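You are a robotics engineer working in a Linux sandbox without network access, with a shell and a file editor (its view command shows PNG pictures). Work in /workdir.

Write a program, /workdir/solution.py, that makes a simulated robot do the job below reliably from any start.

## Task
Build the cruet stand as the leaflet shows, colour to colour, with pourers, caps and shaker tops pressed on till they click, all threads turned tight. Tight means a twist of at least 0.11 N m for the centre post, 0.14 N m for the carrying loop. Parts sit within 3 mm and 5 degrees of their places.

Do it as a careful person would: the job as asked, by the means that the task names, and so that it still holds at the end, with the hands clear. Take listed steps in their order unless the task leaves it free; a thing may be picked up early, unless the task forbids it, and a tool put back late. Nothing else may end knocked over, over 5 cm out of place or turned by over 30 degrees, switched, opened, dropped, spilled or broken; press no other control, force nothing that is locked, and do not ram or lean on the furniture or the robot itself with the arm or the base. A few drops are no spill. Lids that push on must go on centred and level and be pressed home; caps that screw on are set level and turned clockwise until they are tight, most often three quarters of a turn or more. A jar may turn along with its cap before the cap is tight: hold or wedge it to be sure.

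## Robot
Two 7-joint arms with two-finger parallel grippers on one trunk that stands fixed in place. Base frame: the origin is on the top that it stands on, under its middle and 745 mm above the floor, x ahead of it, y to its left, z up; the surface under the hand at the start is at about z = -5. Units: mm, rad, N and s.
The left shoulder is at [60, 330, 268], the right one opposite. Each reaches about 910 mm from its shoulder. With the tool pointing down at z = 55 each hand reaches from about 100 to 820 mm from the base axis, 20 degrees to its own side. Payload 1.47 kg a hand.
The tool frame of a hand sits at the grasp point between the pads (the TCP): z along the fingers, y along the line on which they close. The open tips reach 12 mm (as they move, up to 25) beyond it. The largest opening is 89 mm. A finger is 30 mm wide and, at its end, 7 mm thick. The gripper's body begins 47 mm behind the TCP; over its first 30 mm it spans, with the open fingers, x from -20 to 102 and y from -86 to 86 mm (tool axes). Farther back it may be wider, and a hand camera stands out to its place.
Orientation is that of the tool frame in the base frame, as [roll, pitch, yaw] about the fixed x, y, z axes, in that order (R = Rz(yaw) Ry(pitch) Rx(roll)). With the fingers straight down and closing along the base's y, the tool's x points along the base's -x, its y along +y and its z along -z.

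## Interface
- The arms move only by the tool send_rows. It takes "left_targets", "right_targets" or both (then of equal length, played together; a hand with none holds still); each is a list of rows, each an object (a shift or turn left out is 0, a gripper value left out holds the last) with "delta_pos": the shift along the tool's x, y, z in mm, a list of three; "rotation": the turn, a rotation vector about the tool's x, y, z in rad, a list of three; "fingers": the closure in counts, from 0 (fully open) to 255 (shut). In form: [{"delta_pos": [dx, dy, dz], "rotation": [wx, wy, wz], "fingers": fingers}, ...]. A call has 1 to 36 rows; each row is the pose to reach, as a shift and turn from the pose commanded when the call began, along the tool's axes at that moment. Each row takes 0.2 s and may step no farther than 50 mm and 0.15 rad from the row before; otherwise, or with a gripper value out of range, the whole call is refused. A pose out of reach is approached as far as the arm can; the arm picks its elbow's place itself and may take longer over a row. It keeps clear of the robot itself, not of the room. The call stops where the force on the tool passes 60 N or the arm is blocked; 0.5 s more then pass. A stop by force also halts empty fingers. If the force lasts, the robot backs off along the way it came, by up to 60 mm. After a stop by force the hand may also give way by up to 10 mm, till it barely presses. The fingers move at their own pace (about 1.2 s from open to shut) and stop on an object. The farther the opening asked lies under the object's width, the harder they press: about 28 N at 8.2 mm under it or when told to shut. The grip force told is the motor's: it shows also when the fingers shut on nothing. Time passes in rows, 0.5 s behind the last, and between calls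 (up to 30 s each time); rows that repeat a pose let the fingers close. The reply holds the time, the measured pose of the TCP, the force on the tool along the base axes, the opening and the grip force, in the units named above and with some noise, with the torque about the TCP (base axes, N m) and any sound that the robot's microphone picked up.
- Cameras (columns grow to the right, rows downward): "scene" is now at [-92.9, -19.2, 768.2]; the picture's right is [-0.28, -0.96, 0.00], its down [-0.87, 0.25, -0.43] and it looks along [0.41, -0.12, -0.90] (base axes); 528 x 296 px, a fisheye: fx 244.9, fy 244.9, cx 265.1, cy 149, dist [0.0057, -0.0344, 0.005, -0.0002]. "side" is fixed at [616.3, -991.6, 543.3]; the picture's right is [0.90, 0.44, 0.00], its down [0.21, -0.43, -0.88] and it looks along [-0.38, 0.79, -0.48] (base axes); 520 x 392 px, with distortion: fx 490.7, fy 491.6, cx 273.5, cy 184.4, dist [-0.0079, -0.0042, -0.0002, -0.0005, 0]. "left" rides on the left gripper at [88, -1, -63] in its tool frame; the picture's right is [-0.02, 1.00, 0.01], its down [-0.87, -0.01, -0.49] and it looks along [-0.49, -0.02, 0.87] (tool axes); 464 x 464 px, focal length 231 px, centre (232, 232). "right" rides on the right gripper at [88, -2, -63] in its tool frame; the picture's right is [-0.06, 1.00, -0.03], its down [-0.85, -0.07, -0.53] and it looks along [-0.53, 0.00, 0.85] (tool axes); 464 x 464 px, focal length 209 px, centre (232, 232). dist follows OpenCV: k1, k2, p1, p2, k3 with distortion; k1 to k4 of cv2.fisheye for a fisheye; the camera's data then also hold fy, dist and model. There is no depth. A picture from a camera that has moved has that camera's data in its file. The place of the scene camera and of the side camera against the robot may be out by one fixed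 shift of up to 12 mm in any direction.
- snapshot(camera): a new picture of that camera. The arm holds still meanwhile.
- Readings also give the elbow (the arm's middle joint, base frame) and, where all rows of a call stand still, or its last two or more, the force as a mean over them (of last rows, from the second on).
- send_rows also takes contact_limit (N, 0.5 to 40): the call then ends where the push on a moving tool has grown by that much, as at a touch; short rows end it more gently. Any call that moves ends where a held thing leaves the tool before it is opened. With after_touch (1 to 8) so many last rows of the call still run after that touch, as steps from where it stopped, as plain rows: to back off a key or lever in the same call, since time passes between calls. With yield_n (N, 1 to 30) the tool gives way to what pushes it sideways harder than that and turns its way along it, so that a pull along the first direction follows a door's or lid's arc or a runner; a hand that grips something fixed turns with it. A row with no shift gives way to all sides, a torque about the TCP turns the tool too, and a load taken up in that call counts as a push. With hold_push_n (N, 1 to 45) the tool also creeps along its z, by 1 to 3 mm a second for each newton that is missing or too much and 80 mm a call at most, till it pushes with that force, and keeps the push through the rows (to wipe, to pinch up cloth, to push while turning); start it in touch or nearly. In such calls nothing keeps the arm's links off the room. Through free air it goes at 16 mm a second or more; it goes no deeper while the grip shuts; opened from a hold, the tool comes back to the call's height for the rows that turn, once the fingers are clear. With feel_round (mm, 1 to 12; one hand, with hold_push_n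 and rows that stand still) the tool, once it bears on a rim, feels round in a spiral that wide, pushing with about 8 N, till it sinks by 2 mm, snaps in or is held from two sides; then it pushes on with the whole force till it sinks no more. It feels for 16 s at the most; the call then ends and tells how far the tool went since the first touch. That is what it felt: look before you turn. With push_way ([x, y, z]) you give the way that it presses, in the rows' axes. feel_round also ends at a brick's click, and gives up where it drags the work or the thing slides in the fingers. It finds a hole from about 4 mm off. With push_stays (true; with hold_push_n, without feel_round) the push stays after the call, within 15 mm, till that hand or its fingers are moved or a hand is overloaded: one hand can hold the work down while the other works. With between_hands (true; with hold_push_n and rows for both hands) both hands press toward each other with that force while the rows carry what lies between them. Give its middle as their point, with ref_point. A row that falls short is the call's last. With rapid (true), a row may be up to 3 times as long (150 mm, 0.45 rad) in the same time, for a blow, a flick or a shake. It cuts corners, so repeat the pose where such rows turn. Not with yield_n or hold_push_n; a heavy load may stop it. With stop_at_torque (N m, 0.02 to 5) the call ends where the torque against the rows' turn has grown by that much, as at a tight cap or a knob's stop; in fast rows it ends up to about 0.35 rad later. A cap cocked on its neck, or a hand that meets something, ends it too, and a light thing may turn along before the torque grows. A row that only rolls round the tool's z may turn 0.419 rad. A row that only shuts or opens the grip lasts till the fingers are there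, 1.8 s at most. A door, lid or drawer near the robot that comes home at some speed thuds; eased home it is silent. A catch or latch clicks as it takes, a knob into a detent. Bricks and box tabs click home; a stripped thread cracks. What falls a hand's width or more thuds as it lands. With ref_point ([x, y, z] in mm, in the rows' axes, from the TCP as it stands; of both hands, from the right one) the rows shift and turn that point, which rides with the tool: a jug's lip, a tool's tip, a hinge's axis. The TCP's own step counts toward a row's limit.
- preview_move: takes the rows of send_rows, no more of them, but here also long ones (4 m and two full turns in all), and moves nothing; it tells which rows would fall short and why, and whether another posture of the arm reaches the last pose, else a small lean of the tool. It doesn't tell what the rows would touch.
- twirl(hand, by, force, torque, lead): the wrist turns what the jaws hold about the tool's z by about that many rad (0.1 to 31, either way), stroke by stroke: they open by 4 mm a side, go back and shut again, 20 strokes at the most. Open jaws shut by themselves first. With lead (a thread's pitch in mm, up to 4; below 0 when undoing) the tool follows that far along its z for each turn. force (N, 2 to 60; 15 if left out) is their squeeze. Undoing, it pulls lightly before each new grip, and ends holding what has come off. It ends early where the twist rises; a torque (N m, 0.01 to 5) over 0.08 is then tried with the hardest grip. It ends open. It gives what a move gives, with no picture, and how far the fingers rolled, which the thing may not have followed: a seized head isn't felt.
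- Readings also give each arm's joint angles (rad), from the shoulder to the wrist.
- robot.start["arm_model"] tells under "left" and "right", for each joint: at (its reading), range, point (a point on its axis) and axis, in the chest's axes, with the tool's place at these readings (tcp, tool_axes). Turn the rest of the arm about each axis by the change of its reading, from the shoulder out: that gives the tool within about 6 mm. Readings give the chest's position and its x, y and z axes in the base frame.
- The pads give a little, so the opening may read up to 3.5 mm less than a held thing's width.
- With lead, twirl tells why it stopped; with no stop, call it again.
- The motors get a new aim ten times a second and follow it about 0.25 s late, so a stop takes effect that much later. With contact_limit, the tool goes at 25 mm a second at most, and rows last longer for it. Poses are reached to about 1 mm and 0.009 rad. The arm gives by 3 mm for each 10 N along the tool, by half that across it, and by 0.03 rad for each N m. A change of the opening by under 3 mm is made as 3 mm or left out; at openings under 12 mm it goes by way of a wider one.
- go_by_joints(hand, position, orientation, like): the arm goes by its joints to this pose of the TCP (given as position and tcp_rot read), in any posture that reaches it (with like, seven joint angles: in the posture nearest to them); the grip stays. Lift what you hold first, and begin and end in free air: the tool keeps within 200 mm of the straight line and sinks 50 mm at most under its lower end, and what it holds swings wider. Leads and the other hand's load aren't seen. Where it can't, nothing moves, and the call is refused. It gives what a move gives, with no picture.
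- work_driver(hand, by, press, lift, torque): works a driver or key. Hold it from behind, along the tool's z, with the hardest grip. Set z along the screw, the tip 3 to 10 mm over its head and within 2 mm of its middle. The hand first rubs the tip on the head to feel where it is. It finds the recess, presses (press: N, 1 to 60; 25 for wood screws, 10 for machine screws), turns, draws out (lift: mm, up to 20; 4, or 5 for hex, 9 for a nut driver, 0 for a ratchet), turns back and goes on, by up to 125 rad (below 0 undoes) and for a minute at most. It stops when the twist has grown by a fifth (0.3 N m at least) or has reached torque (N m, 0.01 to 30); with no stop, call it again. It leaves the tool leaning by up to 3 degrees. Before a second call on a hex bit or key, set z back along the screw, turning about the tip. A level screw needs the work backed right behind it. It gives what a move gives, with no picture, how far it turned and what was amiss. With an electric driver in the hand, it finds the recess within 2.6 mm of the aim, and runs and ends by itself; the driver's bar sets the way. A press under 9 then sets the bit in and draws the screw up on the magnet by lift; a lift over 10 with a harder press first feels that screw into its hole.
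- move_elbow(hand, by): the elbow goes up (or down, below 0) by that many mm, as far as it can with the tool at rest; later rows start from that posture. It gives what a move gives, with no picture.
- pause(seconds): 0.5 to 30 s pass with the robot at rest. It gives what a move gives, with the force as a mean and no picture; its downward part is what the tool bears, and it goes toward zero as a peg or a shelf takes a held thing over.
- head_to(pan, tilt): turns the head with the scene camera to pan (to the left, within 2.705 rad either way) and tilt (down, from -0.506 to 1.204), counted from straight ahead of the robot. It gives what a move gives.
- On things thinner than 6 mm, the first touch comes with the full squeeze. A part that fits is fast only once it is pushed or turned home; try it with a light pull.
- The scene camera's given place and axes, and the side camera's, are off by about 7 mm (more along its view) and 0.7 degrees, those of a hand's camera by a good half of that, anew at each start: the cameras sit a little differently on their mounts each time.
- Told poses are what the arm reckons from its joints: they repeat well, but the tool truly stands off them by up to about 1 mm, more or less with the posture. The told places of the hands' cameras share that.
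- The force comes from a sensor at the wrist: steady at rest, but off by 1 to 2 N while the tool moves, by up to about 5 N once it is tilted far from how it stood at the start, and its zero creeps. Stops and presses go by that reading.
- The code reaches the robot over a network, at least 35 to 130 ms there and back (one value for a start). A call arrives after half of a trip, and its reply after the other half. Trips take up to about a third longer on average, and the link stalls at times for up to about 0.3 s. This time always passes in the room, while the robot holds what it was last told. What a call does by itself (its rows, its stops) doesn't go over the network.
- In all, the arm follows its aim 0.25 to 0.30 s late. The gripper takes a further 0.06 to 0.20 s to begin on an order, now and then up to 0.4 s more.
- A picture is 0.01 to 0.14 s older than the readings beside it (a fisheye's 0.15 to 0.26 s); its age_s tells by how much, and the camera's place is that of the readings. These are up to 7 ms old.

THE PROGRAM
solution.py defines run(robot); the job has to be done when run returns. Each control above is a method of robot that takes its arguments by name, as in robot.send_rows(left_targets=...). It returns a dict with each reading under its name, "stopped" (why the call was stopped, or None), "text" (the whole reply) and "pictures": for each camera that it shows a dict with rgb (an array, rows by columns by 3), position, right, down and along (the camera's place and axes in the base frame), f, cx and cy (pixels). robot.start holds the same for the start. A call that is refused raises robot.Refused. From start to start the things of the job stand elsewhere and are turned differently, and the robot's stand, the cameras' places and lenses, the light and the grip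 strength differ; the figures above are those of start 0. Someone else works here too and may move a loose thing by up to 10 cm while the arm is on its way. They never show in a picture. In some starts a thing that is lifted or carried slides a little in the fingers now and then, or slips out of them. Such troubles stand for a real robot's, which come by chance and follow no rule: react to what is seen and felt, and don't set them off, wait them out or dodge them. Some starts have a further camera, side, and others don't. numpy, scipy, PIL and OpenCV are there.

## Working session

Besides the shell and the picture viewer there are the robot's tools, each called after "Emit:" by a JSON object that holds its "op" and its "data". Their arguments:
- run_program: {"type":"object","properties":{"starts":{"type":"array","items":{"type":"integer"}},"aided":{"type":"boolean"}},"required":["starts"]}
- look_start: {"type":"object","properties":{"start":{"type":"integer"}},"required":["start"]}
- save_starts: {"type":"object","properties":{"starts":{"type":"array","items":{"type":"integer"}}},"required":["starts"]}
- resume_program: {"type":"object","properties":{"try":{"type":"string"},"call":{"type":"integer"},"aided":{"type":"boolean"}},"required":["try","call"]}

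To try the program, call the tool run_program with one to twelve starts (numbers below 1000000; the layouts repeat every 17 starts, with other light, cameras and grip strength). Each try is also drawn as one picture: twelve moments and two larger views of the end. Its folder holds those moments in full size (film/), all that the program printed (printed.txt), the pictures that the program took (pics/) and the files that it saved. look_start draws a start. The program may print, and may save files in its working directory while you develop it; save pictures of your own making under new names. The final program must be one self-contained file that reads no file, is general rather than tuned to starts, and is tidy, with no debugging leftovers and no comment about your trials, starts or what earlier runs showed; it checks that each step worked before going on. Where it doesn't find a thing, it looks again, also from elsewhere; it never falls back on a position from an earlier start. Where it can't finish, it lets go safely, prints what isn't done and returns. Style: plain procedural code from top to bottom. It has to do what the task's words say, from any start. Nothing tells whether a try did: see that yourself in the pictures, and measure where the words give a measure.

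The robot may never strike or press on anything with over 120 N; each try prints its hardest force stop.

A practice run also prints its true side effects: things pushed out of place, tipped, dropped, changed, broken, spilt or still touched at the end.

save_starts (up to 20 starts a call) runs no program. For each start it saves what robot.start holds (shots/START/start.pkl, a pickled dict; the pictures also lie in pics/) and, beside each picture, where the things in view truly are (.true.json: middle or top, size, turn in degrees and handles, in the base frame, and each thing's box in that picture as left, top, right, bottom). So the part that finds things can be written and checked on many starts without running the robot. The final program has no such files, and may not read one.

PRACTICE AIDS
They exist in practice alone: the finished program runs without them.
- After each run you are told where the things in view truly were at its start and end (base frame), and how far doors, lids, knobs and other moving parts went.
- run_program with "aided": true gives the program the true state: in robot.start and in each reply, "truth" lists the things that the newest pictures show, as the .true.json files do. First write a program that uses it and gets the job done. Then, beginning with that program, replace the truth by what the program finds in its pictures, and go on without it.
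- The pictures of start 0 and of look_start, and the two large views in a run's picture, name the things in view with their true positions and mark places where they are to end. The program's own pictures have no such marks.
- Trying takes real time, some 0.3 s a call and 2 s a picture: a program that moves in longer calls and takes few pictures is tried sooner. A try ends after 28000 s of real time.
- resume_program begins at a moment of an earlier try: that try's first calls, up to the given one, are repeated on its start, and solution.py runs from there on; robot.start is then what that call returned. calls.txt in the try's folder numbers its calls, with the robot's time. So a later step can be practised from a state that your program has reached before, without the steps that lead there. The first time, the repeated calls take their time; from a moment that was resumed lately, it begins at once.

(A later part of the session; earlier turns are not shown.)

View /tmp/m.png

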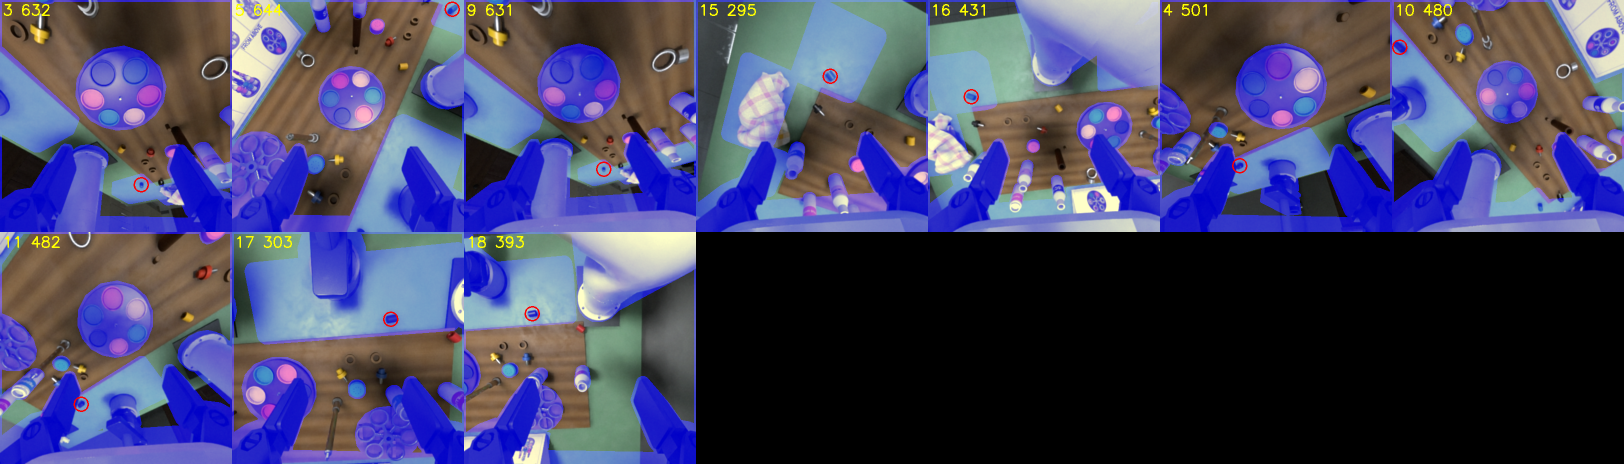

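```bash
cd /workdir && ls dev && wc -l dev/p*.py && cat dev/build.sh && cat dev/p1_head.py dev/devlog.py dev/p2_arm.py
```

```text
bases.pkl
build.sh
devlog.py
devres.py
e1.py
e2.py
e3.py
e4.py
e5.py
e6.py
e7.py
explib.py
g1.py
g2.py
g3.py
g4.py
g5.py
h1.py
h10.py
h2.py
h3.py
h4.py
h5.py
h6.py
h7.py
h8.py
h9.py
kin.py
lg
mont.py
off.py
ov.py
p1_head.py
p2_arm.py
p3_eye.py
p4_shape.py
p5_parts.py
p6_survey.py
p7_grip.py
truth.py
vis.py
   43 dev/p1_head.py
  320 dev/p2_arm.py
   76 dev/p3_eye.py
  111 dev/p4_shape.py
  211 dev/p5_parts.py
  186 dev/p6_survey.py
  180 dev/p7_grip.py
 1127 total
#!/bin/bash
# build.sh [last part]: concatenates the parts into ../solution.py
cd /workdir/dev
cat p1_head.py devlog.py p[2-8]_*.py > ../solution.py
printf '\n\n' >> ../solution.py
cat ${1:-p9_run.py} >> ../solution.py
python -m pyflakes ../solution.py 2>/dev/null || python -m py_compile ../solution.py
"""Builds the cruet stand in the leaflet's order.

The hand cameras find the parts and are calibrated on the wells of the base. Each part is measured
from close by, taken with a grip that also suits its place, set there by touch, and then checked.
Lengths are in mm, angles in rad and forces in N; places are in the robot's base frame.
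"""
from functools import lru_cache

import cv2
import numpy as np
from scipy.spatial.transform import Rotation as Rot

HANDS = ('left', 'right')
UP = np.array([0.0, 0.0, 1.0])

# All that is known in this run: the robot, its last readings, the parts and what stands around.
W = {}


def unit(v):
    v = np.asarray(v, float)
    return v / (np.linalg.norm(v, axis=-1, keepdims=True) + 1e-12)


def turn(axis, angle):
    return Rot.from_rotvec(unit(axis) * angle).as_matrix()


def heading(angle):
    return np.array([np.cos(angle), np.sin(angle), 0.0])


def bearing(v):
    return np.arctan2(v[1], v[0])


def wrap(angle):
    return (angle + np.pi) % (2 * np.pi) - np.pi


def tool_axes(yaw, tilt=0.0):
    """Fingers down and the camera on the side of yaw; a tilt over 0 raises the camera's side."""
    return turn(UP, yaw) @ turn([0, 1, 0], -tilt) @ np.diag([1.0, -1.0, -1.0])


import time as _time, sys as _sys, pickle as _pickle, copy as _copy  # DEV
np.set_printoptions(suppress=True, linewidth=250, precision=2)  # DEV
_LOG = {'n': 0, 't0': _time.time()}  # DEV


def log(*a):  # DEV
    if 'f' not in _LOG:  # DEV
        _LOG['f'] = open('log.txt', 'w')  # DEV
    a = [round(float(x), 2) if isinstance(x, (float, np.floating)) else x for x in a]  # DEV
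    print('[%.1f %d]' % (W.get('reply', {}).get('t', 0), _time.time() - _LOG['t0']), *a, file=_LOG['f'], flush=True)  # DEV


def log_reply(hand, r, aim):  # DEV
    skip = ('t:', 'left_', 'right_', 'chest', 'head ', 'stops so far', 'left joints allow', 'right joints allow')  # DEV
    p, R = tool_pose(hand)  # DEV
    log('   .', hand, p, 'e', None if aim is None else p - aim[0], 'F', force(hand), 'T', np.array(r[hand + '_wrist_torque']), 'w', opening(hand), r[hand + '_grip_force'], *[l for l in r['text'].split('\n') if not l.startswith(skip)])  # DEV


def keep(view, picture):  # DEV
    _LOG['n'] += 1  # DEV
    view['n'] = _LOG['n']  # DEV
    state = {k: W[k] for k in W if k not in ('robot', 'reply', 'arm', 'views')}  # DEV
    state['reply'] = {k: v for k, v in W['reply'].items() if k not in ('pictures', 'text', 'arm_model')}  # DEV
    with open('views.pkl', 'ab') as f:  # DEV
        _pickle.dump(dict(hand=view['hand'], picture={k: v for k, v in picture.items() if k != 'rgb'}, state=state), f)  # DEV
    log('   snap', _LOG['n'], view['hand'])  # DEV


# ---------------------------------------------------------------- kinematics

def load_arms(start):
    chest = np.array(start['chest position'], float)
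    for hand in HANDS:
        model = start['arm_model'][hand]
        axis = unit(model['axis'])
        W['arm'][hand] = dict(
            at=np.array(model['at']), low=np.array(model['range'])[:, 0], high=np.array(model['range'])[:, 1],
            point=np.array(model['point']) + chest, axis=axis, cross=[np.cross(np.eye(3), a) for a in axis],
            tcp=np.array(model['tcp']) + chest, axes=Rot.from_matrix(np.array(model['tool_axes']).T).as_matrix())


def forward(hand, q):
    """For rows of joint angles: the TCP, the tool's axes, and a point and the axis of each joint."""
    arm, q = W['arm'][hand], np.atleast_2d(q)
    R, shift = np.tile(np.eye(3), (len(q), 1, 1)), np.zeros((len(q), 3))
    points, axes = np.zeros((len(q), 7, 3)), np.zeros((len(q), 7, 3))
    for j in range(7):
        points[:, j] = R @ arm['point'][j] + shift
        axes[:, j] = R @ arm['axis'][j]
        K, angle = arm['cross'][j], (q[:, j] - arm['at'][j])[:, None, None]
        R = R @ (np.eye(3) + np.sin(angle) * K + (1 - np.cos(angle)) * (K @ K))
        shift = points[:, j] - R @ arm['point'][j]
    return R @ arm['tcp'] + shift, R @ arm['axes'], points, axes


EASY_POSTURE = np.array([0, -0.2, 0, 2.1, 0, 1.2, 0])
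EASY_WEIGHT = np.array([0.3, 0.6, 0.7, 0.3, 0.45, 0.35, 0.15])


def inverse(hand, p, R, q, steps, relax=0):
    """Joint angles near q for tool poses. The first `relax` steps also draw toward an easy posture."""
    arm, q = W['arm'][hand], np.atleast_2d(q).copy()
    for step in range(steps):
        tcp, axes, points, joint_axes = forward(hand, q)
        error = np.hstack([(p - tcp) / 250, Rot.from_matrix(R @ axes.transpose(0, 2, 1)).as_rotvec()])
        J = np.concatenate([np.cross(joint_axes, tcp[:, None] - points) / 250, joint_axes], 2)
        pull = np.zeros_like(q)
        if step < relax:
            pull = 0.5 * (np.clip(q, arm['low'] + 0.4, arm['high'] - 0.4) - q) + 0.15 * EASY_WEIGHT ** 2 * (EASY_POSTURE - q)
        rest = error - np.einsum('njk,nj->nk', J, pull)
        dq = pull + (J @ np.linalg.solve(J.transpose(0, 2, 1) @ J + 1e-3 * np.eye(6), rest[:, :, None]))[:, :, 0]
        q += dq / np.maximum(1, np.abs(dq).max(1) / 0.6)[:, None]
        if relax:
            q[:, ::2] = wrap(q[:, ::2])
    return q, (np.linalg.norm(error, axis=1) < 4e-3) & (joint_room(hand, q) > 0.04)


def joint_room(hand, q):
    arm = W['arm'][hand]
    return np.minimum(q - arm['low'], arm['high'] - q).min(-1)


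# ---------------------------------------------------------------- clearance

def tip_reach(width):
    """How far the finger tips stand beyond the TCP at an opening."""
    return np.sqrt(55.0 ** 2 - (width / 2 - 9.0) ** 2) - 30.0


def hand_balls(width):
    """Balls (x, y, z, radius) that fill the hand, in its tool frame; those of the fingers come first."""
    tip, balls = tip_reach(width), []
    for side in (-1, 1):
        balls += [(x, side * (width / 2 + 3.5), tip - z, 3.5) for x in (-12, -4, 4, 12) for z in (3, 12, 23, 35)]
        balls += [(x, side * (width / 2 + 9), tip - z, 5) for x in (-5, 5) for z in (18, 32)]
    for side in (-1, 1):
        balls += [(0, side * (width / 2 + 12), tip - 47, 14), (0, side * (width / 2 + 26), tip - 61, 13),
                  (0, side * (56 + 0.25 * width), -33 - 0.38 * width, 13)]
    for z in (-56, -74, -94, -116, -138):
        back, front = -12 + 0.16 * (z + 56), 21 - 0.08 * (z + 56)
        balls += [(x, y, z, 12) for x in (back, front) for y in (-43, -26, -9, 9, 26, 43)]
        balls += [(4, y, z, 12) for y in ((-43, -26, -9, 9, 26, 43) if z == -56 else (-43, 43))]
    balls += [(x, y, z, 9) for x in (-51, -38) for y in (-16, 0, 16) for z in (-88, -101, -114)]
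    balls += [(93, 0, -79, 27), (72, 0, -97, 12), (52, 0, -111, 12), (0, 45, -165, 14), (0, -45, -165, 14)]
    balls += [(0, 0, z, 46) for z in (-165, -200, -235, -268)]
    return np.array(balls, float)


FINGER_BALLS = 40


def arm_balls(points):
    """Balls round the links from the shoulder to the wrist, for rows of joint points."""
    shoulder, upper, elbow, wrist = points[:, 1], points[:, 2], points[:, 3], points[:, 5]
    middles = [shoulder, (shoulder + upper) / 2, (upper + elbow) / 2]
    middles += [elbow + t * (wrist - elbow) for t in (0.25, 0.5, 0.75, 1.0)]
    return np.stack(middles, 1), np.array([95.0, 85, 105, 100, 85, 70, 68])


def block(middle, half, radius=0.0, axes=np.eye(3)):
    """An obstacle: a box whose edges along its z are rounded by radius, so also a cylinder."""
    return dict(middle=np.array(middle, float), half=np.array(half, float), radius=radius, axes=axes)


def block_distance(b, X):
    d = np.abs((X - b['middle']) @ b['axes']) - b['half']
    x, y, z = d[..., 0], d[..., 1], d[..., 2]
    flat = np.hypot(np.maximum(x, 0), np.maximum(y, 0)) + np.minimum(np.maximum(x, y), 0) - b['radius']
    return np.hypot(np.maximum(flat, 0), np.maximum(z, 0)) + np.minimum(np.maximum(flat, z), 0)


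def gaps(X, radii, blocks):
    """The free space round each ball, up to 40 mm."""
    gap = np.full(X.shape[:-1], 40.0)
    middle = X.mean(-2)
    extent = (np.linalg.norm(X - middle[:, None], axis=-1) + radii).max(-1)
    for b in blocks:
        near = block_distance(b, middle) < extent + 40
        if near.any():
            gap[near] = np.minimum(gap[near], block_distance(b, X[near]) - radii)
    return gap


def tool_gaps(p, R, balls, blocks):
    return gaps(balls[:, :3] @ R.transpose(0, 2, 1) + p[:, None], balls[:, 3], blocks)


def robot_blocks():
    blocks = [block([0, 0, 30], [0, 0, 45], 56), block([0, 0, 105], [78, 26, 22]), block([-35, 0, 450], [45, 0, 380], 30)]
    for hand in HANDS:
        x, y, z = W['arm'][hand]['point'][0]
        blocks += [block([x, y, z / 2], [0, 0, z / 2], 56), block([x, y, 0], [0, 0, 12], 65)]
    return blocks


def posture_gaps(hand, q, blocks, other_q):
    """The least free space of an arm's links, and of its hand toward the robot's own arms."""
    tcp, axes, points, _ = forward(hand, q)
    links, radii = arm_balls(points)
    gap = gaps(links[:, 2:], radii[2:], blocks).min(1)
    spine = np.array([[0, 0, 0], [0, 0, -90], [90, 0, -80], [0, 0, -170], [0, 0, -260.0]])
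    spine_radii = np.array([45.0, 68, 25, 48, 48])
    own = np.concatenate([links, spine @ axes.transpose(0, 2, 1) + tcp[:, None]], 1)
    radii = np.r_[radii, spine_radii]
    gap = np.minimum(gap, (np.linalg.norm(own[:, 6:] - own[:, :1], axis=2) - radii[6:] - 80).min(1))
    tcp, axes, points, _ = forward(other_hand(hand), other_q)
    other = np.vstack([arm_balls(points)[0][0], spine @ axes[0].T + tcp])
    between = np.linalg.norm(own[:, :, None] - other, axis=3) - radii[:, None] - radii
    return np.minimum(gap, between.min((1, 2)))


# ---------------------------------------------------------------- moving

def other_hand(hand):
    return HANDS[1 - HANDS.index(hand)]


def joints(hand):
    return np.array(W['reply'][hand + '_joint angles'], float)


def opening(hand):
    return W['reply'][hand + '_width']


def force(hand):
    return np.array(W['reply'][hand + '_contact_force'], float)


def tool_pose(hand):
    reply = W['reply']
    return np.array(reply[hand + '_position'], float), Rot.from_euler('xyz', reply[hand + '_tcp_rot']).as_matrix()


def take_reply(hand, reply, aim):
    """Keeps the readings, and the pose that the next rows count from."""
    W['reply'] = reply
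    p, R = tool_pose(hand)
    astray = aim is None or reply['stopped'] or 'out of reach' in reply['text']
    W['aim'][hand] = (p, R) if astray else aim
    log_reply(hand, reply, aim)  # DEV
    return reply


def rows_along(hand, poses, step, swing=0.14):
    """Rows that lead through the poses in straight lines."""
    p0, R0 = W['aim'][hand]
    rows, (p1, R1) = [], (p0, R0)
    for p, R in poses:
        w = Rot.from_matrix(R1.T @ R).as_rotvec()
        count = int(max(1, np.ceil(np.linalg.norm(p - p1) / step), np.ceil(np.linalg.norm(w) / swing)))
        for t in np.arange(1, count + 1) / count:
            rotation = Rot.from_matrix(R0.T @ R1) * Rot.from_rotvec(t * w)
            rows.append(dict(delta_pos=(R0.T @ (p1 + t * (p - p1) - p0)).tolist(), rotation=rotation.as_rotvec().tolist()))
        p1, R1 = p, R
    return rows


def slide(hand, p, R=None, step=40.0, swing=0.14, **options):
    """Moves the tool in a straight line."""
    R = W['aim'][hand][1] if R is None else R
    step = max(step, np.linalg.norm(p - W['aim'][hand][0]) / 35)
    rows = rows_along(hand, [(p, R)], step, swing)
    return take_reply(hand, W['robot'].send_rows(**{hand + '_targets': rows}, **options), (np.array(p), R))


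def set_opening(hand, width):
    counts = int(np.clip(round(255 * (1 - width / 89.0)), 0, 255))
    return take_reply(hand, W['robot'].send_rows(**{hand + '_targets': [dict(fingers=counts)]}), W['aim'][hand])


def in_reach(hand, poses):
    """Whether the robot itself would follow these poses from where the hand is."""
    rows = rows_along(hand, poses, 25.0, 0.3)
    return 'fall short' not in W['robot'].preview_move(**{hand + '_targets': rows[:36]})['text']


def leg_gap(hand, q0, q1, balls, blocks):
    """The free space along a straight way in the joints, less what is wanted that far from its ends."""
    count = int(np.abs(q1 - q0).max() / 0.05) + 3
    q = np.linspace(q0, q1, count)
    tcp, axes = forward(hand, q)[:2]
    gap = np.minimum(tool_gaps(tcp, axes, balls, blocks).min(1), 15 + posture_gaps(hand, q, blocks, joints(other_hand(hand))))
    from_end = 3.0 * np.arange(count)
    wanted = np.minimum(22, np.minimum(gap[0] - 4 + from_end, gap[-1] - 4 + from_end[::-1]))
    return (gap - wanted).min()


def raised(hand, q):
    """Postures with the tool higher up, as far as the arm can follow."""
    tcp, axes = forward(hand, q)[:2]
    found = []
    for rise in (70, 140, 210):
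        q, ok = inverse(hand, tcp + rise * UP, axes, q, 8)
        if not ok[0] or tcp[0, 2] + rise > 470:
            break
        found.append(q[0])
    return found


def swing_to(hand, q):
    """One straight way in the joints, in pieces short enough for the robot to take it as it is."""
    way = np.linspace(joints(hand), q, 21)
    tcp, axes = forward(hand, way)[:2]
    bulge = np.linalg.norm(tcp - np.linspace(tcp[0], tcp[-1], 21), axis=1).max()
    if bulge > 150 or tcp[:, 2].min() < min(tcp[0, 2], tcp[-1, 2]) - 35:
        return swing_to(hand, way[10]) and swing_to(hand, q)
    try:
        reply = W['robot'].go_by_joints(hand=hand, position=tcp[-1].tolist(), like=q.tolist(),
                                        orientation=Rot.from_matrix(axes[-1]).as_euler('xyz').tolist())
    except W['robot'].Refused:
        log('refused', hand, q, joints(hand), _sys.exc_info()[1])  # DEV
        return False
    return not take_reply(hand, reply, (tcp[-1], axes[-1]))['stopped']


def travel(hand, q):
    """Takes the arm to a posture on a way that keeps it, and what it holds, clear of all else."""
    blocks, q0 = obstacles(), joints(hand)
    balls = np.vstack([hand_balls(opening(hand)), held_balls(hand)])
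    routes = [[q]]
    if leg_gap(hand, q0, q, balls, blocks) < 0:
        starts, ends = [[]] + [[a] for a in raised(hand, q0)], [[]] + [[b] for b in raised(hand, q)]
        high = (q0 + q) / 2 * [1, 0, 1, 0, 1, 1, 1] + [0, -0.45, 0, 1.9, 0, 0, 0]
        rest = np.r_[W['park'][hand][:6], high[6]]
        routes = [a + m + b + [q] for a in starts for b in ends for m in ([], [high], [rest])]
        routes.sort(key=lambda r: np.abs(np.diff([q0] + r, axis=0)).max(1).sum() + 0.7 * len(r))
    known = {}
    for route in routes:
        for a, b in zip([q0] + route, route):
            key = a.tobytes() + b.tobytes()
            if key not in known:
                known[key] = leg_gap(hand, a, b, balls, blocks) >= 0
            if not known[key]:
                break
        else:
            return all(swing_to(hand, via) for via in route)
    log('no route', hand, q0, q)  # DEV
    return False


def park(hand):
    q = np.r_[W['park'][hand][:6], np.clip(joints(hand)[6], -2, 2)]
    return np.abs(joints(hand) - q)[:6].max() < 0.05 or travel(hand, q)


def find_postures(hand, p, R, blocks):
    """For paths of tool poses (paths x poses): the best joint angles at the first pose, and their cost.

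    The cost is infinite where the arm can't follow a path."""
    count, length = p.shape[:2]
    wrist = p[:, -1] - 247 * R[:, -1, :, 2] - W['arm'][hand]['point'][0]
    toward = np.arctan2(wrist[:, 1], wrist[:, 0]) * W['arm'][hand]['axis'][0, 2]
    seeds = np.array([[0, -0.2, 0, 2.1, 0, 1.2, 0], [0.8, -0.5, -0.8, 2.4, -0.6, 1.2, 0], [-0.8, -0.5, 0.8, 2.4, 0.6, 1.2, 0],
                      [0, 0.2, 0, 2.1, 2.0, 0.6, -2], [0, 0.2, 0, 2.1, -2.0, 0.6, 2]])
    index = np.repeat(np.arange(count), len(seeds))
    q = np.tile(seeds, (count, 1))
    q[:, 0] += toward[index]
    q, ok = inverse(hand, p[index, -1], R[index, -1], q, 24, relax=19)
    cost = np.zeros(len(q))
    for k in range(length - 1, -1, -1):
        q, index, cost = q[ok], index[ok], cost[ok]
        if not len(q):
            return np.zeros((count, 7)), np.full(count, np.inf)
        before = q
        q, ok = inverse(hand, p[index, k], R[index, k], q, 6)
        gap = posture_gaps(hand, q, blocks, W['park'][other_hand(hand)])
        ok &= (gap > 0) & (np.abs(q - before)[:, :6].max(1) < 0.7)
        strain = (((q - EASY_POSTURE) * EASY_WEIGHT) ** 2).sum(1) + 12 * np.maximum(0.3 - joint_room(hand, q), 0)
        cost = np.maximum(cost, strain + 0.06 * (40 - gap) + 8 * np.maximum(0.7 - q[:, 3], 0))
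    cost = np.where(ok, cost + 0.3 * np.abs(q - joints(hand)).max(1), np.inf)
    best_q, best = np.zeros((count, 7)), np.full(count, np.inf)
    order = np.argsort(-cost)
    best_q[index[order]], best[index[order]] = q[order], cost[order]
    return best_q, best


def begin(robot):
    W.clear()
    W.update(robot=robot, reply=robot.start, arm={}, aim={}, park={}, held={}, parts={}, fixtures=[],
             mount={hand: np.zeros(6) for hand in HANDS})
    load_arms(robot.start)
    for hand in HANDS:
        W['aim'][hand] = tool_pose(hand)
        place = W['arm'][hand]['point'][0] * [1, 1.03, 0] + [280, 0, 450]
        W['park'][hand] = inverse(hand, place, tool_axes(0), EASY_POSTURE, 30, relax=20)[0][0]
```

```bash
cd /workdir && cat dev/p3_eye.py dev/p4_shape.py
```

```text
# ---------------------------------------------------------------- pictures

def camera(view):
    """The place and the axes of a view's camera, corrected by how it sits on its mount."""
    mount = W['mount'][view['hand']]
    return view['place'] + view['axes'] @ mount[:3], view['axes'] @ Rot.from_rotvec(mount[3:]).as_matrix()


def project(view, X):
    eye, axes = camera(view)
    d = (X - eye) @ axes
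    return d[..., :2] / np.maximum(d[..., 2:], 1.0) * view['f'] + view['centre']


def sample(image, pixels):
    """The image's values at the pixels; 0 outside of it."""
    flat = pixels.reshape(-1, 2).astype(np.float32)
    rows = np.pad(flat, ((0, 1000 - len(flat) % 1000), (0, 0))).reshape(-1, 1000, 2)
    values = cv2.remap(image, np.clip(rows, -9, 9000), None, cv2.INTER_LINEAR)
    return values.reshape((-1,) + image.shape[2:])[:len(flat)].reshape(pixels.shape[:-1] + image.shape[2:])


BALL = unit(np.random.default_rng(0).normal(size=(100, 3)))


def cover(view, mask, balls):
    """Clears the mask where the hull of some balls (x, y, z, radius) stands in the picture."""
    eye, axes = camera(view)
    X = (balls[:, None, :3] + balls[:, None, 3:] * BALL).reshape(-1, 3)
    X = X[(X - eye) @ axes[:, 2] > 10]
    if len(X) > 2:
        cv2.fillConvexPoly(mask, cv2.convexHull(project(view, X).astype(np.int32)), 0)


def edge_field(rgb):
    """The edges of a picture as vectors of twice their normal's angle, 1 long where an edge is plain."""
    level = 8 * (cv2.GaussianBlur(rgb.mean(2), (0, 0), 2)[..., None] + 20)
    gx, gy = cv2.Sobel(rgb, -1, 1, 0) / level, cv2.Sobel(rgb, -1, 0, 1) / level
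    field = np.dstack([(gx * gx - gy * gy).mean(2), (2 * gx * gy).mean(2)])
    power = (gx * gx + gy * gy).mean(2)
    return cv2.GaussianBlur(field / (power[..., None] + 0.04 ** 2), (0, 0), 0.7)


def snap(hand):
    """A new view of a hand's camera. Its mask `clear` leaves out what the robot itself hides."""
    picture = W['robot'].snapshot(camera=hand)['pictures'][hand]
    rgb = cv2.GaussianBlur(np.asarray(picture['rgb'], np.float32), (0, 0), 0.7)
    view = dict(hand=hand, place=np.array(picture['position'], float), f=picture['f'], rgb=rgb,
                axes=Rot.from_matrix(np.c_[picture['right'], picture['down'], picture['along']]).as_matrix(),
                centre=np.array([picture['cx'], picture['cy']]) - 0.5, clear=np.zeros(rgb.shape[:2], np.float32))
    view['clear'][4:-4, 4:-4] = 1
    (p, R), balls = tool_pose(hand), hand_balls(opening(hand))
    for group in (balls[:20], balls[20:40], balls[40:43], balls[43:46], balls[46:64]):
        cover(view, view['clear'], np.c_[group[:, :3] @ R.T + p, 1.25 * group[:, 3] + 1])
    view['edges'] = edges = edge_field(rgb)
    view['corners'] = cv2.GaussianBlur(np.linalg.norm(edges, axis=2), (0, 0), 6) - np.linalg.norm(cv2.GaussianBlur(edges, (0, 0), 6), axis=2)
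    view['albedo'] = rgb / (2 * cv2.medianBlur(rgb.mean(2).astype(np.uint8), 101)[..., None].astype(np.float32) + 1)
    keep(view, picture)  # DEV
    return view


# For each colour: its hue and how far that may stray (degrees), and the saturation at which it begins.
HUES = dict(blue=(220, 25, 0.3), orange=(22, 11, 0.4), green=(132, 25, 0.25), yellow=(46, 11, 0.4), red=(1, 12, 0.4))


def likeness(rgb, colour):
    """How well pixels (1 is white) match a colour, from 0 to 1."""
    hue, saturation, value = cv2.cvtColor(np.float32(rgb).reshape(1, -1, 3), cv2.COLOR_RGB2HSV)[0].T
    if colour == 'black':
        match = np.clip((0.5 - value) / 0.2, 0, 1) * np.clip((0.6 - saturation) / 0.25, 0, 1)
    else:
        middle, stray, least = HUES[colour]
        match = np.exp(-0.5 * (((hue - middle + 180) % 360 - 180) / stray) ** 2) * np.clip((saturation - least) / 0.2, 0, 1)
    return match.reshape(np.shape(rgb)[:-1])


# ---------------------------------------------------------------- shapes

def solid(profile, at=(0, 0, 0), axis=UP):
    """A turned body. Its profile is a polygon of (radius, height), counterclockwise."""
    profile = np.array(profile, float)
    mask = np.zeros((int(4 * profile[:, 1].max()) + 9, int(4 * profile[:, 0].max()) + 5), np.uint8)
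    cv2.fillPoly(mask, [np.round((profile + [0, 1]) * 64).astype(np.int32)], 1, shift=4)
    return dict(profile=profile, at=np.array(at, float), axis=np.array(axis, float), mask=cv2.erode(mask, np.ones((3, 3))) > 0)


def tube(inner, outer, height, **place):
    return solid([(inner, 0), (outer, 0), (outer, height), (inner, height)], **place)


def inside(shape, X):
    hit = np.zeros(X.shape[:-1], bool)
    for s in shape:
        d = X - s['at']
        z = d @ s['axis']
        r = np.sqrt(np.maximum((d * d).sum(-1) - z * z, 0))
        rows, columns = s['mask'].shape
        hit |= s['mask'][np.clip(np.round(4 * z + 4).astype(int), 0, rows - 1), np.minimum(np.round(4 * r).astype(int), columns - 1)]
    return hit


def contours(s, eye):
    """Points on the rims and on the sides of a turned body as seen from eye, with their tangents."""
    a, profile = s['axis'], s['profile']
    height = (eye - s['at']) @ a
    u = eye - s['at'] - height * a + 1e-6
    distance, u = np.linalg.norm(u), unit(u)
    v = np.cross(a, u)
    sides = np.roll(profile, -1, 0) - profile
    normals = unit(np.c_[sides[:, 1], -sides[:, 0]])
    points, tangents = [], []
    for i, ((r, z), (dr, dz)) in enumerate(zip(profile, sides)):
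        angle = (np.arange(int(2 * r)) + 0.5) * 2 * np.pi / max(int(2 * r), 1)
        faces = [(distance * np.cos(angle) - r) * n[0] + (height - z) * n[1] > 0 for n in (normals[i - 1], normals[i])]
        angle = angle[(faces[0] != faces[1]) | (faces[0] & (normals[i - 1] @ normals[i] < 0.5))]
        out = np.cos(angle)[:, None] * u + np.sin(angle)[:, None] * v
        points.append(r * out + z * a)
        tangents.append(np.cross(a, out))
        cosine = (r + (height - z) * dr / dz) / distance if dz and r else 1
        for sign in (-1, 1) if abs(cosine) < 1 else ():
            out = cosine * u + sign * np.sqrt(1 - cosine ** 2) * v
            count = int(np.hypot(dr, dz) / 3 + 0.5)
            t = (np.arange(count)[:, None] + 0.5) / max(count, 1)
            points.append((r + t * dr) * out + (z + t * dz) * a)
            tangents.append(np.tile(unit(dr * out + dz * a), (count, 1)))
    return np.vstack(points) + s['at'], np.vstack(tangents)


def outline(shape, eye):
    """The edges of a shape that show from eye: points, tangents, and which lie against the background."""
    X, T = (np.vstack(rows) for rows in zip(*(contours(s, eye) for s in shape)))
    ray, steps = unit(eye - X)[:, None], np.r_[1:12, 12:60:2, 60:150:5][:, None]
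    shown = ~inside(shape, X[:, None] + ray * steps).any(1)
    X, T, ray = X[shown], T[shown], ray[shown]
    across = 0.8 * unit(np.cross(T, ray[:, 0]))
    behind = [inside(shape, Y[:, None] + ray * np.r_[-steps, [[0]], steps]).any(1) for Y in (X + across, X - across)]
    return X, T, behind[0] != behind[1]


def find_edges(view, image, X, T, reach):
    """For outline points: how a shift moves each across its edge, the way to that edge, and a weight."""
    across = unit(np.cross(T, camera(view)[0] - X))
    pixel = project(view, X)
    normal = unit(project(view, X + 0.1 * T) - pixel) @ [[0, 1], [-1, 0]]
    gain = ((project(view, X + 0.1 * across) - pixel) * normal).sum(1) * 10
    t = np.arange(-reach - 1, reach + 1.01, 0.25)
    values = sample(image, pixel[:, None] + normal[:, None] * t[:, None])
    slope, t = np.linalg.norm(values[:, 6:] - values[:, :-6], axis=2), t[3:-3]
    peak = np.argmax(slope * np.exp(-0.5 * (t / reach) ** 2), 1)
    top = slope[np.arange(len(X)), peak]
    share = np.maximum(slope - 0.6 * top[:, None], 0) * (np.abs(t - t[peak, None]) < 1.3) + 1e-9
    weight = top ** 2 / (top ** 2 + 100) * (sample(view['clear'], pixel) > 0.99)
    return across * gain[:, None], (share * t).sum(1) / share.sum(1), weight


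def fit(shape, p, R, views, spread, grey=1.0, mount_spread=1e-4, reaches=(4, 3, 2, 1.5, 1.5)):
    """Moves a shape till its outline lies on the edges in the views; also gives the share that does.

    spread tells how far it may shift along, and turn about, the base's axes. grey is the weight of
    brightness against colour. With mount_spread 1 the cameras' mounts are fitted along with it."""
    images = [view['rgb'] - (1 - grey) * view['rgb'].mean(2, keepdims=True) for view in views]
    stiffness = 0.25 / np.r_[spread, mount_spread * np.tile([4, 4, 5, 0.008, 0.008, 0.008], 2)] ** 2
    moved, share = np.r_[np.zeros(6), W['mount']['left'], W['mount']['right']] * (mount_spread == 1), 0.0
    for reach in reaches:
        rows, ways, weights, counts = [], [], [], []
        for view, image in zip(views, images):
            eye = camera(view)[0]
            X, T, outer = outline(shape, (eye - p) @ R)
            X, T = X @ R.T + p, T @ R.T
            shift, way, weight = find_edges(view, image, X, T, reach)
            mounts = [np.hstack([shift @ view['axes'], np.cross(X - eye, shift) @ view['axes']]) * -(view['hand'] == hand) for hand in HANDS]
            rows.append(np.hstack([shift, np.cross(X - p, shift)] + mounts))
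            ways.append(way)
            weights.append(weight * np.where(outer, 1, 0.4))
            counts.append(outer & (weight > 0))
        J, way, weight, counted = np.vstack(rows), np.hstack(ways), np.hstack(weights), np.hstack(counts)
        step = np.zeros(18)
        for _ in range(6):
            trust = weight / (1 + ((way - J @ step) / (0.35 * reach)) ** 2)
            step = np.linalg.solve(J.T @ (J * trust[:, None]) + np.diag(stiffness), J.T @ (trust * way) - stiffness * moved)
        moved += step
        p, R, share = p + step[:3], Rot.from_rotvec(step[3:6]).as_matrix() @ R, trust[counted].sum() / (counted.sum() + 10)
        W['mount']['left'] += step[6:12]
        W['mount']['right'] += step[12:]
    return p, R, share
```

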